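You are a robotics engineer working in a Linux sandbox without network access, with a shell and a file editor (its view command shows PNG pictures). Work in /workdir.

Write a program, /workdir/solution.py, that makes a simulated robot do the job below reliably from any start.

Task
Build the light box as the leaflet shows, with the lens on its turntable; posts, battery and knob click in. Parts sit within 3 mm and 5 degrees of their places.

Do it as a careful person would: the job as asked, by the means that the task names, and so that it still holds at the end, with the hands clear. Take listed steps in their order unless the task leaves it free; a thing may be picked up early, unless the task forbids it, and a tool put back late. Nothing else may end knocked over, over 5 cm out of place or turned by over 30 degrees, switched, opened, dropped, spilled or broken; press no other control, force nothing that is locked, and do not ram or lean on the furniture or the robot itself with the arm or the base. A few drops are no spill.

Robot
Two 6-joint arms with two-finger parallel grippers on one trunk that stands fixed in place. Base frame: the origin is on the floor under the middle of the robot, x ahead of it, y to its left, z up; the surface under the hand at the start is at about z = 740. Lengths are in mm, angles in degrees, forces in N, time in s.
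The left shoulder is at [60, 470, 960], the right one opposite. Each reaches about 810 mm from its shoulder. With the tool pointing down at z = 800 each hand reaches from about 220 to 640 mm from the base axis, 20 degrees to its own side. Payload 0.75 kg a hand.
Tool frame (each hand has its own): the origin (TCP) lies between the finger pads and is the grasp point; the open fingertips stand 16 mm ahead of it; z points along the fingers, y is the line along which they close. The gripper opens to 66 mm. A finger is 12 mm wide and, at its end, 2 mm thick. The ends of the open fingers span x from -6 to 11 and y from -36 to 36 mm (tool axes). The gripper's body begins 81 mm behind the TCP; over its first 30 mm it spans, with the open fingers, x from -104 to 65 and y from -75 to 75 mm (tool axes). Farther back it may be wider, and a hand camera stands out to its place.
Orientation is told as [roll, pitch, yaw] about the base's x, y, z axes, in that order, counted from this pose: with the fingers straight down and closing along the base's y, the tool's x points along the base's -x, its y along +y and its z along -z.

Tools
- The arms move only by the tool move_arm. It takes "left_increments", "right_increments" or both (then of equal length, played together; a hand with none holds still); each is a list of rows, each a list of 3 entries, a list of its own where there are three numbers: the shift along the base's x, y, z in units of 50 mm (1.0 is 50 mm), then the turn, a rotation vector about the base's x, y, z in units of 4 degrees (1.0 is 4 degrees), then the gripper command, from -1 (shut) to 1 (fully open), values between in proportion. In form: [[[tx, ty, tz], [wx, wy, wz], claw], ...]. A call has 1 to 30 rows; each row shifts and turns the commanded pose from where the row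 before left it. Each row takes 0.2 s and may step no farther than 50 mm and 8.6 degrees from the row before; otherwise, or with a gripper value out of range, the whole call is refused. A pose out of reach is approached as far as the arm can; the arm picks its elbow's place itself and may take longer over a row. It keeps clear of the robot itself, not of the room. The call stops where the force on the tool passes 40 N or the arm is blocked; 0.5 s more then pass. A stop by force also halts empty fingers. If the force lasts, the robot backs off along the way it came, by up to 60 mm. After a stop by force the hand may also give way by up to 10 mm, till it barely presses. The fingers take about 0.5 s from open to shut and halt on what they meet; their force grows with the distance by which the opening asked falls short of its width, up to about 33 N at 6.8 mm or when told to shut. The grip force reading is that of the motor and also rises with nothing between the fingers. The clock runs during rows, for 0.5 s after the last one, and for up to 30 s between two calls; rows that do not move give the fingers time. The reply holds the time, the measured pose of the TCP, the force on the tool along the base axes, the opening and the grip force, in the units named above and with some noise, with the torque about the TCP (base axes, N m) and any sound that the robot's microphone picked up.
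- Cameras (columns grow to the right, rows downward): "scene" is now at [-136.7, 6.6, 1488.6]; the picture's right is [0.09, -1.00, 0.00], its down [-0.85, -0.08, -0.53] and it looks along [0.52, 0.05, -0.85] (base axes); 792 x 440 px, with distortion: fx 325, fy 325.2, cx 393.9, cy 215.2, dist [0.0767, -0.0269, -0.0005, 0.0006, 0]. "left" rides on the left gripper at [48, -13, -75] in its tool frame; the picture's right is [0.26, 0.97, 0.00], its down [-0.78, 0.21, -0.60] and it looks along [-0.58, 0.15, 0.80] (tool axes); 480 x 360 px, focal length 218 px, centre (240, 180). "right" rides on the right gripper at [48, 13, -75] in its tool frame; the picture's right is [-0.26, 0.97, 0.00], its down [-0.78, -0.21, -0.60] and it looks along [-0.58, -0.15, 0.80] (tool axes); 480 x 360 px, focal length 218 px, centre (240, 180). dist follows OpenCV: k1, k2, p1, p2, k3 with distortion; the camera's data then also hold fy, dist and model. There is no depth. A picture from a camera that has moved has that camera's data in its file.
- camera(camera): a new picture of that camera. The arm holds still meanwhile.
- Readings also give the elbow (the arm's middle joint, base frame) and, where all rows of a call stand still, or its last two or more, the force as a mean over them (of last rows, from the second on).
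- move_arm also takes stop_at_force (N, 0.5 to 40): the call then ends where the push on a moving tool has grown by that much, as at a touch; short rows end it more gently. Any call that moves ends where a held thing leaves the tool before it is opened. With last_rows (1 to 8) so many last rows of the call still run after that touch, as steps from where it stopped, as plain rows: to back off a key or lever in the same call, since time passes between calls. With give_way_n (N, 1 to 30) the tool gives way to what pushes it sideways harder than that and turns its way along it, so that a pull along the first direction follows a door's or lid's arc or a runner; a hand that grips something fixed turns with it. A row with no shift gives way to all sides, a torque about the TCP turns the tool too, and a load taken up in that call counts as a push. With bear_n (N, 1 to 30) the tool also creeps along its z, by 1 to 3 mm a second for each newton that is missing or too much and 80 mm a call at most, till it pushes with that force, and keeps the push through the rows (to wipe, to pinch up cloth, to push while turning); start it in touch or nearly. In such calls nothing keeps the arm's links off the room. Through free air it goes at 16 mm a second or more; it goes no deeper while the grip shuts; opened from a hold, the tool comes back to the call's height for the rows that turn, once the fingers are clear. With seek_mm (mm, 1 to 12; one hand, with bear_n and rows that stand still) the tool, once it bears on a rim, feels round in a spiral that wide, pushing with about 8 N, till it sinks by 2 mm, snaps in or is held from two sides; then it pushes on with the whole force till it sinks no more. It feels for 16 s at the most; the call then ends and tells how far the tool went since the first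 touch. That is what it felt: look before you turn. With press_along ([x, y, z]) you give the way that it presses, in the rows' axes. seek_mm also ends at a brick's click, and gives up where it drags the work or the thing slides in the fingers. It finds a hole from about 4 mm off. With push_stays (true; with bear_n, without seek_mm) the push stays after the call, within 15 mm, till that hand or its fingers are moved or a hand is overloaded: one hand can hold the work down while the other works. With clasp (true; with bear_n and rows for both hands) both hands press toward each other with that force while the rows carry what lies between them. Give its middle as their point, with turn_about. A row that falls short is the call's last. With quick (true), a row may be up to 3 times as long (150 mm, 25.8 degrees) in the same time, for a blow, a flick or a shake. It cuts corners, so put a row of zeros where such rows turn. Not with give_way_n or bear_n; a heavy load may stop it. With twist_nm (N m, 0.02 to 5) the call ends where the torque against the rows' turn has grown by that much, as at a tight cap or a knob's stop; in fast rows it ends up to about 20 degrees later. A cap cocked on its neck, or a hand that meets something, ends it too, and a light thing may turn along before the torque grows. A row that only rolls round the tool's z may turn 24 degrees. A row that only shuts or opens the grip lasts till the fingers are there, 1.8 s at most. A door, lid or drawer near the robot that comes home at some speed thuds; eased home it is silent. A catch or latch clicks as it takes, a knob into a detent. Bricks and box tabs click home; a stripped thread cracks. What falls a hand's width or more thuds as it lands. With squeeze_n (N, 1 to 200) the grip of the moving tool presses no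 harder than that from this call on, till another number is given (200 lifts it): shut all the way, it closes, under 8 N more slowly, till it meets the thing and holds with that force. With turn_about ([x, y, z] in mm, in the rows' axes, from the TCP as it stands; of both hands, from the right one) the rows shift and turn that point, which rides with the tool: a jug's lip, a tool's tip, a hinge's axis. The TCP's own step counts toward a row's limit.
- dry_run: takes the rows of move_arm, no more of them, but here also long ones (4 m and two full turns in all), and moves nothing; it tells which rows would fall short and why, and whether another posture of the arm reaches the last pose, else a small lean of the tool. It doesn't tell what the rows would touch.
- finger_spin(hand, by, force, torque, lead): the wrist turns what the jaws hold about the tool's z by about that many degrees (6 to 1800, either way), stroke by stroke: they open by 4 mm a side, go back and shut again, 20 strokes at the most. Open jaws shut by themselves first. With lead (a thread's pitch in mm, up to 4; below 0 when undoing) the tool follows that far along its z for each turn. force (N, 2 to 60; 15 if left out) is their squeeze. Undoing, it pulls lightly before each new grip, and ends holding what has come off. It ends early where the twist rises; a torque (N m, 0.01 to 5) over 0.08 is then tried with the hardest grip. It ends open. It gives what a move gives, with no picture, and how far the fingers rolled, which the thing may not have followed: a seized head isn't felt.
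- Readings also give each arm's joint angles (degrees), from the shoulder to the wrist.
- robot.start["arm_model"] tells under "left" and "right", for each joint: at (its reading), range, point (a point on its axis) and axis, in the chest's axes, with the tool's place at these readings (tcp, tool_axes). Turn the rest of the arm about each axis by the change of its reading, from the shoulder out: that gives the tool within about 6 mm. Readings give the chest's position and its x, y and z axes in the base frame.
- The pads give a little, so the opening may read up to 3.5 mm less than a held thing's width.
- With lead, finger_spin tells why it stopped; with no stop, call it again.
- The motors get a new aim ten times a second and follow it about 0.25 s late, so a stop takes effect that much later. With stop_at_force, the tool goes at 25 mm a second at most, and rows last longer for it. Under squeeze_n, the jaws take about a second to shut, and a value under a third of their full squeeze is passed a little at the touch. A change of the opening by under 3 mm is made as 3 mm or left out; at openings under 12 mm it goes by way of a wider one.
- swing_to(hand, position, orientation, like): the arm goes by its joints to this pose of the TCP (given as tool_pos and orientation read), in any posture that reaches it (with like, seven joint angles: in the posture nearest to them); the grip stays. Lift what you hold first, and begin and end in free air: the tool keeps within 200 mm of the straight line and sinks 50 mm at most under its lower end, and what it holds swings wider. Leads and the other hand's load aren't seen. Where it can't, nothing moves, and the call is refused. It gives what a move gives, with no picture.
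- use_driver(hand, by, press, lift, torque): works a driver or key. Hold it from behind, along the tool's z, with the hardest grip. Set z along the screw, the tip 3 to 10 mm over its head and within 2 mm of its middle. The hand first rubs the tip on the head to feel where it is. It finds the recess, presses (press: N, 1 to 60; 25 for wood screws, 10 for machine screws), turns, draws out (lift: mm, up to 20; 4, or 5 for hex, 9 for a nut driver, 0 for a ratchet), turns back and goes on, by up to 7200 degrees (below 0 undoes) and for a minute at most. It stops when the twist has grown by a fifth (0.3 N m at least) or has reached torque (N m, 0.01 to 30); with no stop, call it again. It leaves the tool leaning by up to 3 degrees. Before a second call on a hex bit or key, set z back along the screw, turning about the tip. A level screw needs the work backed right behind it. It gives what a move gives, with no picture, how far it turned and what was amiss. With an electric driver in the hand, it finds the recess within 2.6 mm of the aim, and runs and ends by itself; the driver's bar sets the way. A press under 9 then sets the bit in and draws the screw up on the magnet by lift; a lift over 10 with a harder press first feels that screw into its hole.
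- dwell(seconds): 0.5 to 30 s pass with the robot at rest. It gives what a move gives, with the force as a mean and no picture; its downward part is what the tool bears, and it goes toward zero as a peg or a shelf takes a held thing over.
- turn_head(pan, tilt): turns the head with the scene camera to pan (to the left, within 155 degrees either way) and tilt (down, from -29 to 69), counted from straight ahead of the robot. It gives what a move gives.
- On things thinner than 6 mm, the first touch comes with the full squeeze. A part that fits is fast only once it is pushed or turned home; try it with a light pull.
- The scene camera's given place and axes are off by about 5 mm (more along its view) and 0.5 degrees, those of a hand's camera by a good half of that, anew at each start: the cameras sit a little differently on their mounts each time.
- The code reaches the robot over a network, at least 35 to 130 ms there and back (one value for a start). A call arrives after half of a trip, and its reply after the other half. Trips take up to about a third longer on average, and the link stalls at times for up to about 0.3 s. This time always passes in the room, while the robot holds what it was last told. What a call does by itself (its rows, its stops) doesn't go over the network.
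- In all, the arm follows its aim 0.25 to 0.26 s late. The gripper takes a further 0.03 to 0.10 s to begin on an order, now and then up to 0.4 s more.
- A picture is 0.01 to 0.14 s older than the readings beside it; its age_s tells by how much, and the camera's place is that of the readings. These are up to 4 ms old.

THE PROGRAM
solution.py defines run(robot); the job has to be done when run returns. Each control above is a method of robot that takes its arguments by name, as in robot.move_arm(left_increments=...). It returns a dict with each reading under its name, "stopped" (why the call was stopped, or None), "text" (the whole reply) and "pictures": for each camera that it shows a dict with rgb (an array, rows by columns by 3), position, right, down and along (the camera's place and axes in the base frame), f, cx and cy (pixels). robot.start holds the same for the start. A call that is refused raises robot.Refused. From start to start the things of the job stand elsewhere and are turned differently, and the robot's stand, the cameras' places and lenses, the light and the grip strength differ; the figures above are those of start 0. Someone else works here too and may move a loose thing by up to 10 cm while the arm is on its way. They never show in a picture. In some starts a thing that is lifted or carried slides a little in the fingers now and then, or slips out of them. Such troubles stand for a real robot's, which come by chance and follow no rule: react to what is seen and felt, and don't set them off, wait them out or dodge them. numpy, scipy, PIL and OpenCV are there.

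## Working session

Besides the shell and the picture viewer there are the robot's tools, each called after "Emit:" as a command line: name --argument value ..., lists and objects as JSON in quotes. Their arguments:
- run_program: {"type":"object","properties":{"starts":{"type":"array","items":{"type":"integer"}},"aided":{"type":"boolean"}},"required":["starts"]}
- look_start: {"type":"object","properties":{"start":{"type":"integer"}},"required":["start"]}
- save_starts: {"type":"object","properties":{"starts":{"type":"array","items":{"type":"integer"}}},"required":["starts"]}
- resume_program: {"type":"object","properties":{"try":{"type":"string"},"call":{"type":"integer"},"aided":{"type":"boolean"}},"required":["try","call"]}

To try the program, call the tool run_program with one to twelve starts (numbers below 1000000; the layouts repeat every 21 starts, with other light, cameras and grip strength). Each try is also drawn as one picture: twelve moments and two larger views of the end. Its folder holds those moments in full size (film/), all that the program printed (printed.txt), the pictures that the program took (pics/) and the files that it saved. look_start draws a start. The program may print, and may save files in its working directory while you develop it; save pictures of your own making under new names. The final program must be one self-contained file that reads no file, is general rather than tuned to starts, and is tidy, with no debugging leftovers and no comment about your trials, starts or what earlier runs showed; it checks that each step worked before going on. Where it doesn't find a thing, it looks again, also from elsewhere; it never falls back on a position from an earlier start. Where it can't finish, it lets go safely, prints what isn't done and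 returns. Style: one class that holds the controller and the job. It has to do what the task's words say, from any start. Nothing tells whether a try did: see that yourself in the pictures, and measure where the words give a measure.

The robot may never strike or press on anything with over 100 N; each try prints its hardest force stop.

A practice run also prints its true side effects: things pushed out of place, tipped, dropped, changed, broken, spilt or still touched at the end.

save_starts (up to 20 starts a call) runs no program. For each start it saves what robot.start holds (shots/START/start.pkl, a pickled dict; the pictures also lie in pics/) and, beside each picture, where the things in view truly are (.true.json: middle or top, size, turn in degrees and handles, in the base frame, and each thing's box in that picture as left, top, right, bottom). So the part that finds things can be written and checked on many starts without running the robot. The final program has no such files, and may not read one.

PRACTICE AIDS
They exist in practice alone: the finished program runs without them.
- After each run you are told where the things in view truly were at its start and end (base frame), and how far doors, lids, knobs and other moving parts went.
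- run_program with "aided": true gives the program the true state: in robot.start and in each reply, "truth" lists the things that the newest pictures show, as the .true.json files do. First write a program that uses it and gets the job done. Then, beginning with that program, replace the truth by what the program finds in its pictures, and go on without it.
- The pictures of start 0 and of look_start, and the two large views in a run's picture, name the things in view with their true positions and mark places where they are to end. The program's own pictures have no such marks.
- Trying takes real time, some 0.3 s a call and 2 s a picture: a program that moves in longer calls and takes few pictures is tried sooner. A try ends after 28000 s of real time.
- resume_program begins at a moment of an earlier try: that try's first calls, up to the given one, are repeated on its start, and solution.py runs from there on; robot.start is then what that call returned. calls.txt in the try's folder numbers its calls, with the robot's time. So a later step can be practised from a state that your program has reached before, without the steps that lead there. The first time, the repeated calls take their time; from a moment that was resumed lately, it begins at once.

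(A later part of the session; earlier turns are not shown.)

Emit:
run_program --starts '[126,127,128,130,131,134,135,137,138,142,144,145]' --aided true

```text
start 126: the program ran to its end; ended at 1127 s after 628 calls; force stops 0; side effects: none; picture: runs/025_start126/film.png
truly, at the start (base frame, mm): backdrop panel middle [500.0, 185.0, 819.0], turned 0.0 degrees; diffuser panel middle [500.0, 245.0, 819.0], turned 0.0 degrees; diffuser panel middle [500.0, 305.0, 819.0], turned 0.0 degrees; turntable middle [316.0, -245.0, 760.0], turned -123.0 degrees; red ringed lens middle [316.0, -373.0, 771.0], turned -4.0 degrees; top rail middle [500.0, -220.0, 759.0], turned -90.0 degrees; light bar middle [500.0, -325.0, 754.0], turned 0.0 degrees; top rail middle [500.0, -270.0, 759.0], turned -90.0 degrees; light bar middle [500.0, -380.0, 754.0], turned 0.0 degrees; grooved post middle [335.0, 150.0, 833.0], turned -90.0 degrees; grooved post middle [335.0, 210.0, 833.0], turned -90.0 degrees; grooved post middle [335.0, 270.0, 833.0], turned -90.0 degrees; grooved post middle [335.0, 330.0, 833.0], turned -90.0 degrees; lamp battery middle [602.0, 124.0, 761.0], turned 178.0 degrees; dimmer knob middle [592.0, -127.0, 757.0], turned 3.0 degrees; light box deck middle [440.0, -38.0, 764.0], turned -90.0 degrees
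truly, at the end (base frame, mm): backdrop panel middle [534.0, -14.0, 838.0], turned -90.0 degrees; diffuser panel middle [439.0, -109.0, 838.0], turned 180.0 degrees; diffuser panel middle [439.0, 80.0, 838.0], turned 0.0 degrees; turntable middle [440.0, -15.0, 782.0], turned -124.0 degrees; red ringed lens middle [439.0, -15.0, 817.0], turned -33.0 degrees; top rail middle [439.0, 80.0, 922.0], turned -90.0 degrees; light bar middle [390.0, -14.0, 929.0], turned 90.0 degrees; top rail middle [440.0, -109.0, 922.0], turned -90.0 degrees; light bar middle [490.0, -13.0, 929.0], turned -90.0 degrees; grooved post middle [535.0, -110.0, 838.0], turned -180.0 degrees; grooved post middle [535.0, 80.0, 838.0], turned -180.0 degrees; grooved post middle [345.0, -110.0, 838.0], turned 90.0 degrees; grooved post middle [345.0, 80.0, 838.0], turned 179.0 degrees; lamp battery middle [477.0, -148.0, 788.0], turned -89.0 degrees; dimmer knob middle [428.0, -149.0, 779.0], turned 17.0 degrees; blue plug middle [550.0, 460.0, 746.0], turned -90.0 degrees

start 127: the program ran to its end; ended at 1246 s after 776 calls; force stops 0; side effects: none; picture: runs/025_start127/film.png
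truly, at the start (base frame, mm): backdrop panel middle [550.0, 185.0, 819.0], turned 0.0 degrees; diffuser panel middle [550.0, 245.0, 819.0], turned 0.0 degrees; diffuser panel middle [550.0, 305.0, 819.0], turned 0.0 degrees; turntable middle [313.0, -122.0, 756.0], turned -176.0 degrees; red ringed lens middle [355.0, -346.0, 771.0], turned -68.0 degrees; top rail middle [550.0, -220.0, 759.0], turned -90.0 degrees; light bar middle [550.0, -325.0, 754.0], turned 0.0 degrees; top rail middle [550.0, -270.0, 759.0], turned -90.0 degrees; light bar middle [529.0, -430.0, 752.0], turned 13.0 degrees; grooved post middle [385.0, 150.0, 833.0], turned -90.0 degrees; grooved post middle [385.0, 210.0, 833.0], turned -90.0 degrees; grooved post middle [385.0, 270.0, 833.0], turned -90.0 degrees; grooved post middle [385.0, 330.0, 833.0], turned -90.0 degrees; lamp battery middle [671.0, -165.0, 761.0], turned 55.0 degrees; dimmer knob middle [613.0, 149.0, 757.0], turned 41.0 degrees; light box deck middle [490.0, -38.0, 764.0], turned -90.0 degrees
truly, at the end (base frame, mm): backdrop panel middle [546.0, -8.0, 838.0], turned -86.0 degrees; diffuser panel middle [446.0, 81.0, 838.0], turned 4.0 degrees; diffuser panel middle [458.0, -107.0, 838.0], turned -176.0 degrees; turntable middle [452.0, -13.0, 782.0], turned 79.0 degrees; red ringed lens middle [452.0, -14.0, 817.0], turned -48.0 degrees; top rail middle [445.0, 82.0, 922.0], turned -86.0 degrees; light bar middle [400.0, -18.0, 929.0], turned 94.0 degrees; top rail middle [457.0, -109.0, 922.0], turned -86.0 degrees; light bar middle [500.0, -10.0, 929.0], turned 93.0 degrees; grooved post middle [552.0, -102.0, 838.0], turned -176.0 degrees; grooved post middle [540.0, 88.0, 838.0], turned -176.0 degrees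; grooved post middle [363.0, -114.0, 838.0], turned 94.0 degrees; grooved post middle [350.0, 76.0, 838.0], turned -177.0 degrees; lamp battery middle [497.0, -143.0, 788.0], turned -86.0 degrees; dimmer knob middle [448.0, -148.0, 779.0], turned -26.0 degrees; blue plug middle [600.0, 460.0, 746.0], turned -90.0 degrees

start 128: the program ran to its end; ended at 1429 s after 681 calls; force stops 0; side effects: none; picture: runs/025_start128/film.png
truly, at the start (base frame, mm): backdrop panel middle [550.0, 135.0, 819.0], turned 0.0 degrees; diffuser panel middle [550.0, 195.0, 819.0], turned 0.0 degrees; diffuser panel middle [550.0, 255.0, 819.0], turned 0.0 degrees; turntable middle [320.0, -270.0, 757.0], turned -148.0 degrees; red ringed lens middle [365.0, -383.0, 771.0], turned -2.0 degrees; top rail middle [550.0, -270.0, 759.0], turned -90.0 degrees; light bar middle [564.0, -389.0, 754.0], turned 179.0 degrees; top rail middle [550.0, -320.0, 759.0], turned -90.0 degrees; light bar middle [550.0, -430.0, 754.0], turned 0.0 degrees; grooved post middle [385.0, 100.0, 833.0], turned -90.0 degrees; grooved post middle [385.0, 160.0, 833.0], turned -90.0 degrees; grooved post middle [385.0, 220.0, 833.0], turned -90.0 degrees; grooved post middle [385.0, 280.0, 833.0], turned -90.0 degrees; lamp battery middle [644.0, -48.0, 761.0], turned -18.0 degrees; dimmer knob middle [645.0, 48.0, 757.0], turned -162.0 degrees; light box deck middle [490.0, -88.0, 764.0], turned -90.0 degrees
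truly, at the end (base frame, mm): backdrop panel middle [550.0, 135.0, 819.0], turned 0.0 degrees; diffuser panel middle [550.0, 195.0, 819.0], turned 0.0 degrees; diffuser panel middle [550.0, 255.0, 819.0], turned 0.0 degrees; turntable middle [458.0, -67.0, 782.0], turned 121.0 degrees; red ringed lens middle [459.0, -67.0, 817.0], turned 32.0 degrees; top rail middle [550.0, -270.0, 759.0], turned -90.0 degrees; light bar middle [564.0, -389.0, 754.0], turned 179.0 degrees; top rail middle [550.0, -320.0, 759.0], turned -90.0 degrees; light bar middle [550.0, -430.0, 754.0], turned 0.0 degrees; grooved post middle [477.0, 77.0, 771.0], turned 92.0 degrees; grooved post middle [556.0, -159.0, 838.0], turned -89.0 degrees; grooved post middle [366.0, -165.0, 838.0], turned -88.0 degrees; grooved post middle [550.0, 31.0, 838.0], turned 1.0 degrees; lamp battery middle [499.0, -199.0, 788.0], turned -88.0 degrees; dimmer knob middle [450.0, -202.0, 779.0], turned -98.0 degrees; blue plug middle [600.0, 410.0, 746.0], turned -90.0 degrees

start 130: the program ran to its end; ended at 1313 s after 746 calls; force stops 0; side effects: none; picture: runs/025_start130/film.png
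truly, at the start (base frame, mm): backdrop panel middle [550.0, 235.0, 819.0], turned 0.0 degrees; diffuser panel middle [550.0, 295.0, 819.0], turned 0.0 degrees; diffuser panel middle [550.0, 355.0, 819.0], turned 0.0 degrees; turntable middle [315.0, -114.0, 756.0], turned 103.0 degrees; red ringed lens middle [396.0, -350.0, 771.0], turned 37.0 degrees; top rail middle [550.0, -170.0, 759.0], turned -90.0 degrees; light bar middle [522.0, -276.0, 754.0], turned 179.0 degrees; top rail middle [556.0, -207.0, 759.0], turned 93.0 degrees; light bar middle [610.0, -354.0, 754.0], turned -177.0 degrees; grooved post middle [385.0, 200.0, 833.0], turned -90.0 degrees; grooved post middle [385.0, 260.0, 833.0], turned -90.0 degrees; grooved post middle [385.0, 320.0, 833.0], turned -90.0 degrees; grooved post middle [385.0, 380.0, 833.0], turned -90.0 degrees; lamp battery middle [641.0, 35.0, 761.0], turned -170.0 degrees; light box deck middle [490.0, 12.0, 764.0], turned -90.0 degrees; light box work board middle [510.0, 35.0, 759.0], turned -90.0 degrees
truly, at the end (base frame, mm): backdrop panel middle [548.0, 39.0, 838.0], turned -87.0 degrees; diffuser panel middle [458.0, -61.0, 838.0], turned -177.0 degrees; diffuser panel middle [449.0, 129.0, 838.0], turned 3.0 degrees; turntable middle [453.0, 34.0, 782.0], turned 134.0 degrees; red ringed lens middle [454.0, 35.0, 817.0], turned 10.0 degrees; top rail middle [458.0, -61.0, 922.0], turned -87.0 degrees; light bar middle [503.0, 38.0, 929.0], turned -87.0 degrees; top rail middle [449.0, 129.0, 922.0], turned -87.0 degrees; light bar middle [404.0, 33.0, 929.0], turned -87.0 degrees; grooved post middle [543.0, 135.0, 838.0], turned -177.0 degrees; grooved post middle [364.0, -66.0, 838.0], turned -178.0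 degrees; grooved post middle [353.0, 124.0, 838.0], turned -177.0 degrees; grooved post middle [554.0, -55.0, 838.0], turned -87.0 degrees; lamp battery middle [498.0, -96.0, 788.0], turned -87.0 degrees; dimmer knob middle [449.0, -100.0, 779.0], turned 95.0 degrees; white plug middle [600.0, -430.0, 745.0], turned -90.0 degrees

start 131: the program ran to its end; ended at 920 s after 559 calls; force stops 0; side effects: none; picture: runs/025_start131/film.png
truly, at the start (base frame, mm): backdrop panel middle [500.0, 235.0, 819.0], turned 0.0 degrees; diffuser panel middle [500.0, 295.0, 819.0], turned 0.0 degrees; diffuser panel middle [500.0, 355.0, 819.0], turned 0.0 degrees; turntable middle [297.0, -231.0, 760.0], turned 139.0 degrees; red ringed lens middle [315.0, -356.0, 771.0], turned -56.0 degrees; top rail middle [500.0, -170.0, 759.0], turned -90.0 degrees; light bar middle [500.0, -275.0, 754.0], turned 0.0 degrees; top rail middle [500.0, -220.0, 759.0], turned -90.0 degrees; light bar middle [518.0, -353.0, 754.0], turned 19.0 degrees; grooved post middle [335.0, 200.0, 833.0], turned -90.0 degrees; grooved post middle [335.0, 260.0, 833.0], turned -90.0 degrees; grooved post middle [335.0, 320.0, 833.0], turned -90.0 degrees; grooved post middle [335.0, 380.0, 833.0], turned -90.0 degrees; lamp battery middle [608.0, -83.0, 761.0], turned -110.0 degrees; dimmer knob middle [589.0, 19.0, 757.0], turned -51.0 degrees; light box deck middle [440.0, 13.0, 764.0], turned -90.0 degrees
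truly, at the end (base frame, mm): backdrop panel middle [534.0, 36.0, 838.0], turned -90.0 degrees; diffuser panel middle [441.0, -59.0, 838.0], turned 0.0 degrees; diffuser panel middle [439.0, 131.0, 838.0], turned 0.0 degrees; turntable middle [439.0, 35.0, 782.0], turned -146.0 degrees; red ringed lens middle [440.0, 36.0, 817.0], turned -177.0 degrees; top rail middle [441.0, -60.0, 922.0], turned -90.0 degrees; light bar middle [490.0, 35.0, 929.0], turned 90.0 degrees; top rail middle [440.0, 130.0, 922.0], turned -90.0 degrees; light bar middle [391.0, 36.0, 929.0], turned -90.0 degrees; grooved post middle [535.0, -60.0, 838.0], turned -91.0 degrees; grooved post middle [535.0, 130.0, 838.0], turned 179.0 degrees; grooved post middle [345.0, -60.0, 838.0], turned -180.0 degrees; grooved post middle [345.0, 130.0, 838.0], turned -180.0 degrees; lamp battery middle [477.0, -98.0, 788.0], turned -90.0 degrees; dimmer knob middle [428.0, -99.0, 779.0], turned -66.0 degrees; blue plug middle [549.0, 510.0, 746.0], turned -90.0 degrees

start 134: the program ran to its end; ended at 2091 s after 1054 calls; force stops 0; side effects: none; picture: runs/025_start134/film.png
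truly, at the start (base frame, mm): backdrop panel middle [500.0, 85.0, 819.0], turned 0.0 degrees; diffuser panel middle [500.0, 145.0, 819.0], turned 0.0 degrees; diffuser panel middle [500.0, 205.0, 819.0], turned 0.0 degrees; turntable middle [302.0, -333.0, 760.0], turned -37.0 degrees; red ringed lens middle [344.0, -479.0, 771.0], turned 72.0 degrees; top rail middle [500.0, -320.0, 759.0], turned -90.0 degrees; light bar middle [500.0, -425.0, 754.0], turned 0.0 degrees; top rail middle [500.0, -370.0, 759.0], turned -90.0 degrees; light bar middle [512.0, -483.0, 754.0], turned -1.0 degrees; grooved post middle [335.0, 50.0, 833.0], turned -90.0 degrees; grooved post middle [335.0, 110.0, 833.0], turned -90.0 degrees; grooved post middle [335.0, 170.0, 833.0], turned -90.0 degrees; grooved post middle [335.0, 230.0, 833.0], turned -90.0 degrees; lamp battery middle [585.0, -155.0, 761.0], turned -106.0 degrees; light box work board middle [460.0, -115.0, 759.0], turned -90.0 degrees; light box deck middle [440.0, -138.0, 764.0], turned -90.0 degrees
truly, at the end (base frame, mm): backdrop panel middle [535.0, -114.0, 838.0], turned -90.0 degrees; diffuser panel middle [439.0, -210.0, 838.0], turned -180.0 degrees; diffuser panel middle [440.0, -20.0, 838.0], turned 0.0 degrees; turntable middle [439.0, -115.0, 782.0], turned -22.0 degrees; red ringed lens middle [440.0, -116.0, 817.0], turned 121.0 degrees; top rail middle [416.0, -248.0, 804.0], turned 90.0 degrees; light bar middle [500.0, -425.0, 754.0], turned 0.0 degrees; top rail middle [440.0, -19.0, 922.0], turned 90.0 degrees; light bar middle [512.0, -483.0, 754.0], turned -2.0 degrees; grooved post middle [534.0, -210.0, 838.0], turned 179.0 degrees; grooved post middle [535.0, -20.0, 838.0], turned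 -179.0 degrees; grooved post middle [344.0, -210.0, 838.0], turned -91.0 degrees; grooved post middle [345.0, -20.0, 838.0], turned 179.0 degrees; dimmer knob middle [427.0, -249.0, 779.0], turned -144.0 degrees; red plug middle [550.0, 400.0, 746.0], turned -90.0 degrees; blue plug middle [550.0, 360.0, 746.0], turned -90.0 degrees
solution.py:1376: RuntimeWarning: Mean of empty slice.
  middle = points.mean(0)
  ret = um.true_divide(

start 135: the program ran to its end; ended at 2405 s after 1210 calls; force stops 1, the hardest at 40 N; side effects: none; picture: runs/025_start135/film.png
truly, at the start (base frame, mm): backdrop panel middle [550.0, 135.0, 819.0], turned 0.0 degrees; diffuser panel middle [550.0, 195.0, 819.0], turned 0.0 degrees; diffuser panel middle [550.0, 255.0, 819.0], turned 0.0 degrees; turntable middle [313.0, -208.0, 756.0], turned -89.0 degrees; red ringed lens middle [385.0, -350.0, 771.0], turned 0.0 degrees; top rail middle [550.0, -270.0, 759.0], turned -90.0 degrees; light bar middle [550.0, -375.0, 754.0], turned 0.0 degrees; top rail middle [550.0, -320.0, 759.0], turned -90.0 degrees; light bar middle [486.0, -480.0, 754.0], turned -33.0 degrees; grooved post middle [385.0, 100.0, 833.0], turned -90.0 degrees; grooved post middle [385.0, 160.0, 833.0], turned -90.0 degrees; grooved post middle [385.0, 220.0, 833.0], turned -90.0 degrees; grooved post middle [385.0, 280.0, 833.0], turned -90.0 degrees; lamp battery middle [567.0, 90.0, 761.0], turned 178.0 degrees; dimmer knob middle [669.0, 191.0, 757.0], turned 117.0 degrees; light box deck middle [490.0, -88.0, 764.0], turned -90.0 degrees
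truly, at the end (base frame, mm): backdrop panel middle [550.0, -63.0, 838.0], turned -88.0 degrees; diffuser panel middle [458.0, -160.0, 838.0], turned -178.0 degrees; diffuser panel middle [450.0, 30.0, 838.0], turned 2.0 degrees; turntable middle [453.0, -65.0, 782.0], turned 151.0 degrees; red ringed lens middle [454.0, -65.0, 817.0], turned 33.0 degrees; top rail middle [451.0, 30.0, 922.0], turned -88.0 degrees; light bar middle [405.0, -66.0, 929.0], turned 92.0 degrees; top rail middle [458.0, -159.0, 922.0], turned -88.0 degrees; light bar middle [503.0, -63.0, 929.0], turned -88.0 degrees; grooved post middle [552.0, -157.0, 838.0], turned 2.0 degrees; grooved post middle [356.0, 27.0, 838.0], turned 92.0 degrees; grooved post middle [362.0, -163.0, 838.0], turned 92.0 degrees; grooved post middle [546.0, 33.0, 838.0], turned 2.0 degrees; lamp battery middle [572.0, 85.0, 761.0], turned -169.0 degrees; dimmer knob middle [447.0, -199.0, 779.0], turned 175.0 degrees; blue plug middle [600.0, 410.0, 746.0], turned -90.0 degrees

start 137: the program ran to its end; ended at 1113 s after 675 calls; force stops 0; side effects: none; picture: runs/025_start137/film.png
truly, at the start (base frame, mm): backdrop panel middle [550.0, 135.0, 819.0], turned 0.0 degrees; diffuser panel middle [550.0, 195.0, 819.0], turned 0.0 degrees; diffuser panel middle [550.0, 255.0, 819.0], turned 0.0 degrees; turntable middle [323.0, -245.0, 758.0], turned 173.0 degrees; red ringed lens middle [385.0, -365.0, 771.0], turned -90.0 degrees; top rail middle [550.0, -270.0, 759.0], turned -90.0 degrees; light bar middle [550.0, -375.0, 754.0], turned 0.0 degrees; top rail middle [550.0, -320.0, 759.0], turned -90.0 degrees; light bar middle [550.0, -430.0, 754.0], turned 0.0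 degrees; grooved post middle [385.0, 100.0, 833.0], turned -90.0 degrees; grooved post middle [385.0, 160.0, 833.0], turned -90.0 degrees; grooved post middle [385.0, 220.0, 833.0], turned -90.0 degrees; grooved post middle [385.0, 280.0, 833.0], turned -90.0 degrees; lamp battery middle [645.0, -129.0, 761.0], turned 6.0 degrees; dimmer knob middle [707.0, -302.0, 749.0], turned -64.0 degrees; light box deck middle [490.0, -88.0, 764.0], turned -90.0 degrees
truly, at the end (base frame, mm): backdrop panel middle [551.0, -64.0, 838.0], turned -88.0 degrees; diffuser panel middle [458.0, -162.0, 838.0], turned -179.0 degrees; diffuser panel middle [453.0, 28.0, 838.0], turned 1.0 degrees; turntable middle [456.0, -67.0, 782.0], turned 99.0 degrees; red ringed lens middle [456.0, -68.0, 817.0], turned -58.0 degrees; top rail middle [458.0, -162.0, 922.0], turned -89.0 degrees; light bar middle [406.0, -67.0, 929.0], turned 91.0 degrees; top rail middle [455.0, 29.0, 922.0], turned -89.0 degrees; light bar middle [507.0, -64.0, 929.0], turned -89.0 degrees; grooved post middle [553.0, -160.0, 838.0], turned -179.0 degrees; grooved post middle [359.0, 25.0, 838.0], turned -88.0 degrees; grooved post middle [364.0, -165.0, 838.0], turned -88.0 degrees; grooved post middle [549.0, 30.0, 838.0], turned 1.0 degrees; lamp battery middle [496.0, -199.0, 788.0], turned -88.0 degrees; blue plug middle [600.0, 410.0, 746.0], turned -90.0 degrees; red plug middle [600.0, 450.0, 746.0], turned -90.0 degrees

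start 138: the program ran to its end; ended at 1079 s after 663 calls; force stops 0; side effects: none; picture: runs/025_start138/film.png
truly, at the start (base frame, mm): backdrop panel middle [500.0, 85.0, 819.0], turned 0.0 degrees; diffuser panel middle [500.0, 145.0, 819.0], turned 0.0 degrees; diffuser panel middle [500.0, 205.0, 819.0], turned 0.0 degrees; turntable middle [289.0, -334.0, 760.0], turned -42.0 degrees; red ringed lens middle [332.0, -493.0, 771.0], turned -64.0 degrees; top rail middle [500.0, -320.0, 759.0], turned -90.0 degrees; light bar middle [500.0, -425.0, 754.0], turned 0.0 degrees; top rail middle [505.0, -535.0, 751.0], turned 96.0 degrees; light bar middle [500.0, -480.0, 754.0], turned 0.0 degrees; grooved post middle [335.0, 50.0, 833.0], turned -90.0 degrees; grooved post middle [335.0, 110.0, 833.0], turned -90.0 degrees; grooved post middle [335.0, 170.0, 833.0], turned -90.0 degrees; grooved post middle [335.0, 230.0, 833.0], turned -90.0 degrees; lamp battery middle [620.0, -145.0, 761.0], turned -108.0 degrees; dimmer knob middle [630.0, -249.0, 757.0], turned -101.0 degrees; light box work board middle [460.0, -115.0, 759.0], turned -90.0 degrees
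truly, at the end (base frame, mm): backdrop panel middle [536.0, -115.0, 838.0], turned -90.0 degrees; diffuser panel middle [440.0, -19.0, 838.0], turned 0.0 degrees; diffuser panel middle [441.0, -209.0, 838.0], turned 180.0 degrees; turntable middle [440.0, -115.0, 782.0], turned -27.0 degrees; red ringed lens middle [440.0, -115.0, 817.0], turned -18.0 degrees; top rail middle [441.0, -19.0, 922.0], turned -90.0 degrees; light bar middle [391.0, -114.0, 929.0], turned 89.0 degrees; top rail middle [440.0, -210.0, 922.0], turned 90.0 degrees; light bar middle [490.0, -115.0, 929.0], turned 89.0 degrees; grooved post middle [535.0, -210.0, 838.0], turned 179.0 degrees; grooved post middle [535.0, -20.0, 838.0], turned -180.0 degrees; grooved post middle [345.0, -210.0, 838.0], turned -90.0 degrees; grooved post middle [345.0, -20.0, 838.0], turned 180.0 degrees; red plug middle [549.0, 400.0, 746.0], turned -90.0 degrees; blue plug middle [549.0, 360.0, 746.0], turned -90.0 degrees; white plug middle [550.0, -580.0, 745.0], turned -90.0 degrees

start 142: the program ran to its end; ended at 1654 s after 1041 calls; force stops 0; side effects: none; picture: runs/025_start142/film.png
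truly, at the start (base frame, mm): backdrop panel middle [600.0, 185.0, 819.0], turned 0.0 degrees; diffuser panel middle [600.0, 245.0, 819.0], turned 0.0 degrees; diffuser panel middle [600.0, 305.0, 819.0], turned 0.0 degrees; turntable middle [362.0, -71.0, 756.0], turned -167.0 degrees; red ringed lens middle [417.0, -325.0, 771.0], turned 118.0 degrees; top rail middle [600.0, -220.0, 759.0], turned -90.0 degrees; light bar middle [600.0, -325.0, 754.0], turned 0.0 degrees; top rail middle [600.0, -270.0, 759.0], turned -90.0 degrees; light bar middle [642.0, -402.0, 754.0], turned -23.0 degrees; grooved post middle [435.0, 150.0, 833.0], turned -90.0 degrees; grooved post middle [435.0, 210.0, 833.0], turned -90.0 degrees; grooved post middle [435.0, 270.0, 833.0], turned -90.0 degrees; grooved post middle [435.0, 330.0, 833.0], turned -90.0 degrees; lamp battery middle [697.0, -132.0, 761.0], turned 90.0 degrees; dimmer knob middle [687.0, 92.0, 757.0], turned -148.0 degrees; light box deck middle [540.0, -38.0, 764.0], turned -90.0 degrees
truly, at the end (base frame, mm): backdrop panel middle [589.0, -3.0, 838.0], turned -96.0 degrees; diffuser panel middle [484.0, -86.0, 838.0], turned 174.0 degrees; diffuser panel middle [505.0, 102.0, 838.0], turned -6.0 degrees; turntable middle [495.0, 8.0, 782.0], turned -132.0 degrees; red ringed lens middle [495.0, 9.0, 817.0], turned 168.0 degrees; top rail middle [485.0, -86.0, 922.0], turned -96.0 degrees; light bar middle [545.0, 4.0, 929.0], turned 84.0 degrees; top rail middle [505.0, 103.0, 922.0], turned -96.0 degrees; light bar middle [444.0, 13.0, 929.0], turned 84.0 degrees; grooved post middle [579.0, -97.0, 838.0], turned -7.0 degrees; grooved post middle [411.0, 113.0, 838.0], turned -97.0 degrees; grooved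 post middle [390.0, -76.0, 838.0], turned -96.0 degrees; grooved post middle [600.0, 92.0, 838.0], turned -7.0 degrees; lamp battery middle [517.0, -129.0, 788.0], turned -97.0 degrees; dimmer knob middle [468.0, -124.0, 779.0], turned 171.0 degrees

start 144: the program ran to its end; ended at 1134 s after 640 calls; force stops 0; side effects: none; picture: runs/025_start144/film.png
truly, at the start (base frame, mm): backdrop panel middle [500.0, 185.0, 819.0], turned 0.0 degrees; diffuser panel middle [500.0, 245.0, 819.0], turned 0.0 degrees; diffuser panel middle [500.0, 305.0, 819.0], turned 0.0 degrees; turntable middle [287.0, -282.0, 760.0], turned -45.0 degrees; red ringed lens middle [331.0, -386.0, 771.0], turned 41.0 degrees; top rail middle [500.0, -220.0, 759.0], turned -90.0 degrees; light bar middle [500.0, -325.0, 754.0], turned 0.0 degrees; top rail middle [500.0, -270.0, 759.0], turned -90.0 degrees; light bar middle [551.0, -376.0, 754.0], turned -2.0 degrees; grooved post middle [335.0, 150.0, 833.0], turned -90.0 degrees; grooved post middle [335.0, 210.0, 833.0], turned -90.0 degrees; grooved post middle [335.0, 270.0, 833.0], turned -90.0 degrees; grooved post middle [335.0, 330.0, 833.0], turned -90.0 degrees; lamp battery middle [606.0, 125.0, 761.0], turned -107.0 degrees; dimmer knob middle [580.0, -21.0, 757.0], turned 165.0 degrees; light box deck middle [440.0, -38.0, 764.0], turned -90.0 degrees
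truly, at the end (base frame, mm): backdrop panel middle [535.0, -16.0, 838.0], turned -90.0 degrees; diffuser panel middle [439.0, 81.0, 838.0], turned 0.0 degrees; diffuser panel middle [441.0, -110.0, 838.0], turned 180.0 degrees; turntable middle [440.0, -15.0, 782.0], turned 30.0 degrees; red ringed lens middle [438.0, -15.0, 817.0], turned 117.0 degrees; top rail middle [439.0, 80.0, 922.0], turned -89.0 degrees; light bar middle [487.0, -16.0, 929.0], turned -90.0 degrees; top rail middle [439.0, -110.0, 922.0], turned -90.0 degrees; light bar middle [389.0, -15.0, 929.0], turned -91.0 degrees; grooved post middle [535.0, -110.0, 838.0], turned 179.0 degrees; grooved post middle [534.0, 80.0, 838.0], turned 180.0 degrees; grooved post middle [345.0, -110.0, 838.0], turned 90.0 degrees; grooved post middle [344.0, 80.0, 838.0], turned 180.0 degrees; lamp battery middle [477.0, -148.0, 788.0], turned -90.0 degrees; dimmer knob middle [428.0, -149.0, 779.0], turned 138.0 degrees; blue plug middle [550.0, 460.0, 746.0], turned -90.0 degrees

start 145: the program ran to its end; ended at 1348 s after 810 calls; force stops 0; side effects: none; picture: runs/025_start145/film.png
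truly, at the start (base frame, mm): backdrop panel middle [600.0, 135.0, 819.0], turned 0.0 degrees; diffuser panel middle [600.0, 195.0, 819.0], turned 0.0 degrees; diffuser panel middle [600.0, 255.0, 819.0], turned 0.0 degrees; turntable middle [368.0, -324.0, 757.0], turned 86.0 degrees; red ringed lens middle [449.0, -460.0, 771.0], turned -1.0 degrees; top rail middle [600.0, -270.0, 759.0], turned -90.0 degrees; light bar middle [600.0, -375.0, 754.0], turned 0.0 degrees; top rail middle [600.0, -320.0, 759.0], turned -90.0 degrees; light bar middle [600.0, -430.0, 754.0], turned 0.0 degrees; grooved post middle [435.0, 100.0, 833.0], turned -90.0 degrees; grooved post middle [435.0, 160.0, 833.0], turned -90.0 degrees; grooved post middle [435.0, 220.0, 833.0], turned -90.0 degrees; grooved post middle [435.0, 280.0, 833.0], turned -90.0 degrees; lamp battery middle [704.0, -211.0, 761.0], turned 156.0 degrees; light box deck middle [540.0, -87.0, 764.0], turned -90.0 degrees; light box work board middle [560.0, -65.0, 759.0], turned -90.0 degrees
truly, at the end (base frame, mm): backdrop panel middle [604.0, -75.0, 838.0], turned -98.0 degrees; diffuser panel middle [525.0, 33.0, 838.0], turned -8.0 degrees; diffuser panel middle [498.0, -154.0, 838.0], turned 172.0 degrees; turntable middle [511.0, -60.0, 782.0], turned -103.0 degrees; red ringed lens middle [511.0, -60.0, 817.0], turned 33.0 degrees; top rail middle [498.0, -154.0, 922.0], turned -98.0 degrees; light bar middle [562.0, -67.0, 929.0], turned 82.0 degrees; top rail middle [525.0, 33.0, 922.0], turned -98.0 degrees; light bar middle [462.0, -52.0, 929.0], turned 82.0 degrees; grooved post middle [591.0, -168.0, 838.0], turned 171.0 degrees; grooved post middle [430.0, 47.0, 838.0], turned 171.0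 degrees; grooved post middle [403.0, -141.0, 838.0], turned -98.0 degrees; grooved post middle [618.0, 20.0, 838.0], turned -8.0 degrees; lamp battery middle [529.0, -198.0, 788.0], turned -98.0 degrees; dimmer knob middle [480.0, -192.0, 779.0], turned -165.0 degrees
```

```bash
cd /workdir; ls runs | grep 025; cat lg.sh cl.sh; for n in 128 134 135 142 144; do echo "--- $n"; grep -h '##' runs/025_start$n/out.txt | cut -c1-220 | head -40; done
```

```text
025_start126
025_start127
025_start128
025_start130
025_start131
025_start134
025_start135
025_start137
025_start138
025_start142
025_start144
025_start145
#!/bin/bash
# lg.sh run from to [egrep -v pattern] : compact log
awk -v a=$2 -v b=$3 '$1>=a && $1<=b' runs/$1/out.txt | grep -vE "${4:-^$}" | sed -E 's/ +/ /g; s/^ //; s/ sd\[[^]]*\]//; s/-0\.0\b/0/g; s/\b0\.0\b/0/g; s/right/R/g; s/left/L/g; s/ gap [0-9.]+ / /' | cut -c1-${W:-150}
#!/bin/bash
# cl.sh run from to [extra exclude]: very compact log
W=${W:-150} ./lg.sh $1 $2 $3 "fit .* deck|way |fit . tool|fit .* post${4:+|$4}" | sed -E 's/ short \[[^]]*\]//; s/steer (.) err \[[^]]*\]/st\1/; s/slide (.) \[[^]]*\]/sl\1/; s/^([0-9]+) [0-9]+ /\1 /; s/uncertainty/u/; s/fit (.) /f\1 /; s/ chi[0-9]+//'
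--- 128
 217   428    ## TROUBLE the post has slipped out
 318   660    ## TROUBLE the post has slipped out
 518  1056   ## TROUBLE the post is not to be found
 545  1118   ## TROUBLE the post is not to be found
 572  1178   ## TROUBLE the post is not to be found
 599  1240   ## TROUBLE the post is not to be found
 626  1301   ## TROUBLE the post is not to be found
 652  1360   ## TROUBLE the post is not to be found
 679  1420   ## TROUBLE the post is not to be found
 679  1420  ## GAVE UP step
--- 134
  62   129   ## TROUBLE the right arm was stopped: stopped in row 5 (right hand): the held thing left the tool; the commanded pose is now the measured one
1053  2085  ## GAVE UP step
--- 135
 245   484   ## TROUBLE the left arm can't go straight there
 322   670   ## TROUBLE the left arm can't go straight there
 432   916   ## TROUBLE the left arm can't go straight there
 518  1130   ## TROUBLE the right arm can't go straight there
 578  1272   ## TROUBLE the left arm can't go straight there
 647  1421   ## TROUBLE the left arm was stopped: stopped in row 4 (left hand): the force on the tool passed its limit at 40 N (the readings are from after the stop); the commanded pose is now the measured one
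 716  1595   ## TROUBLE the left arm can't go straight there
 716  1595  ## GAVE UP step
--- 142
 446   781   ## TROUBLE the left arm was stopped: stopped in row 3 (left hand): the held thing left the tool; the commanded pose is now the measured one
 510   896   ## TROUBLE the diffuser did not come up
 966  1557   ## TROUBLE the deck does not slide back
1038  1640   ## TROUBLE the deck does not slide back
1038  1640  ## GAVE UP g
--- 144
```

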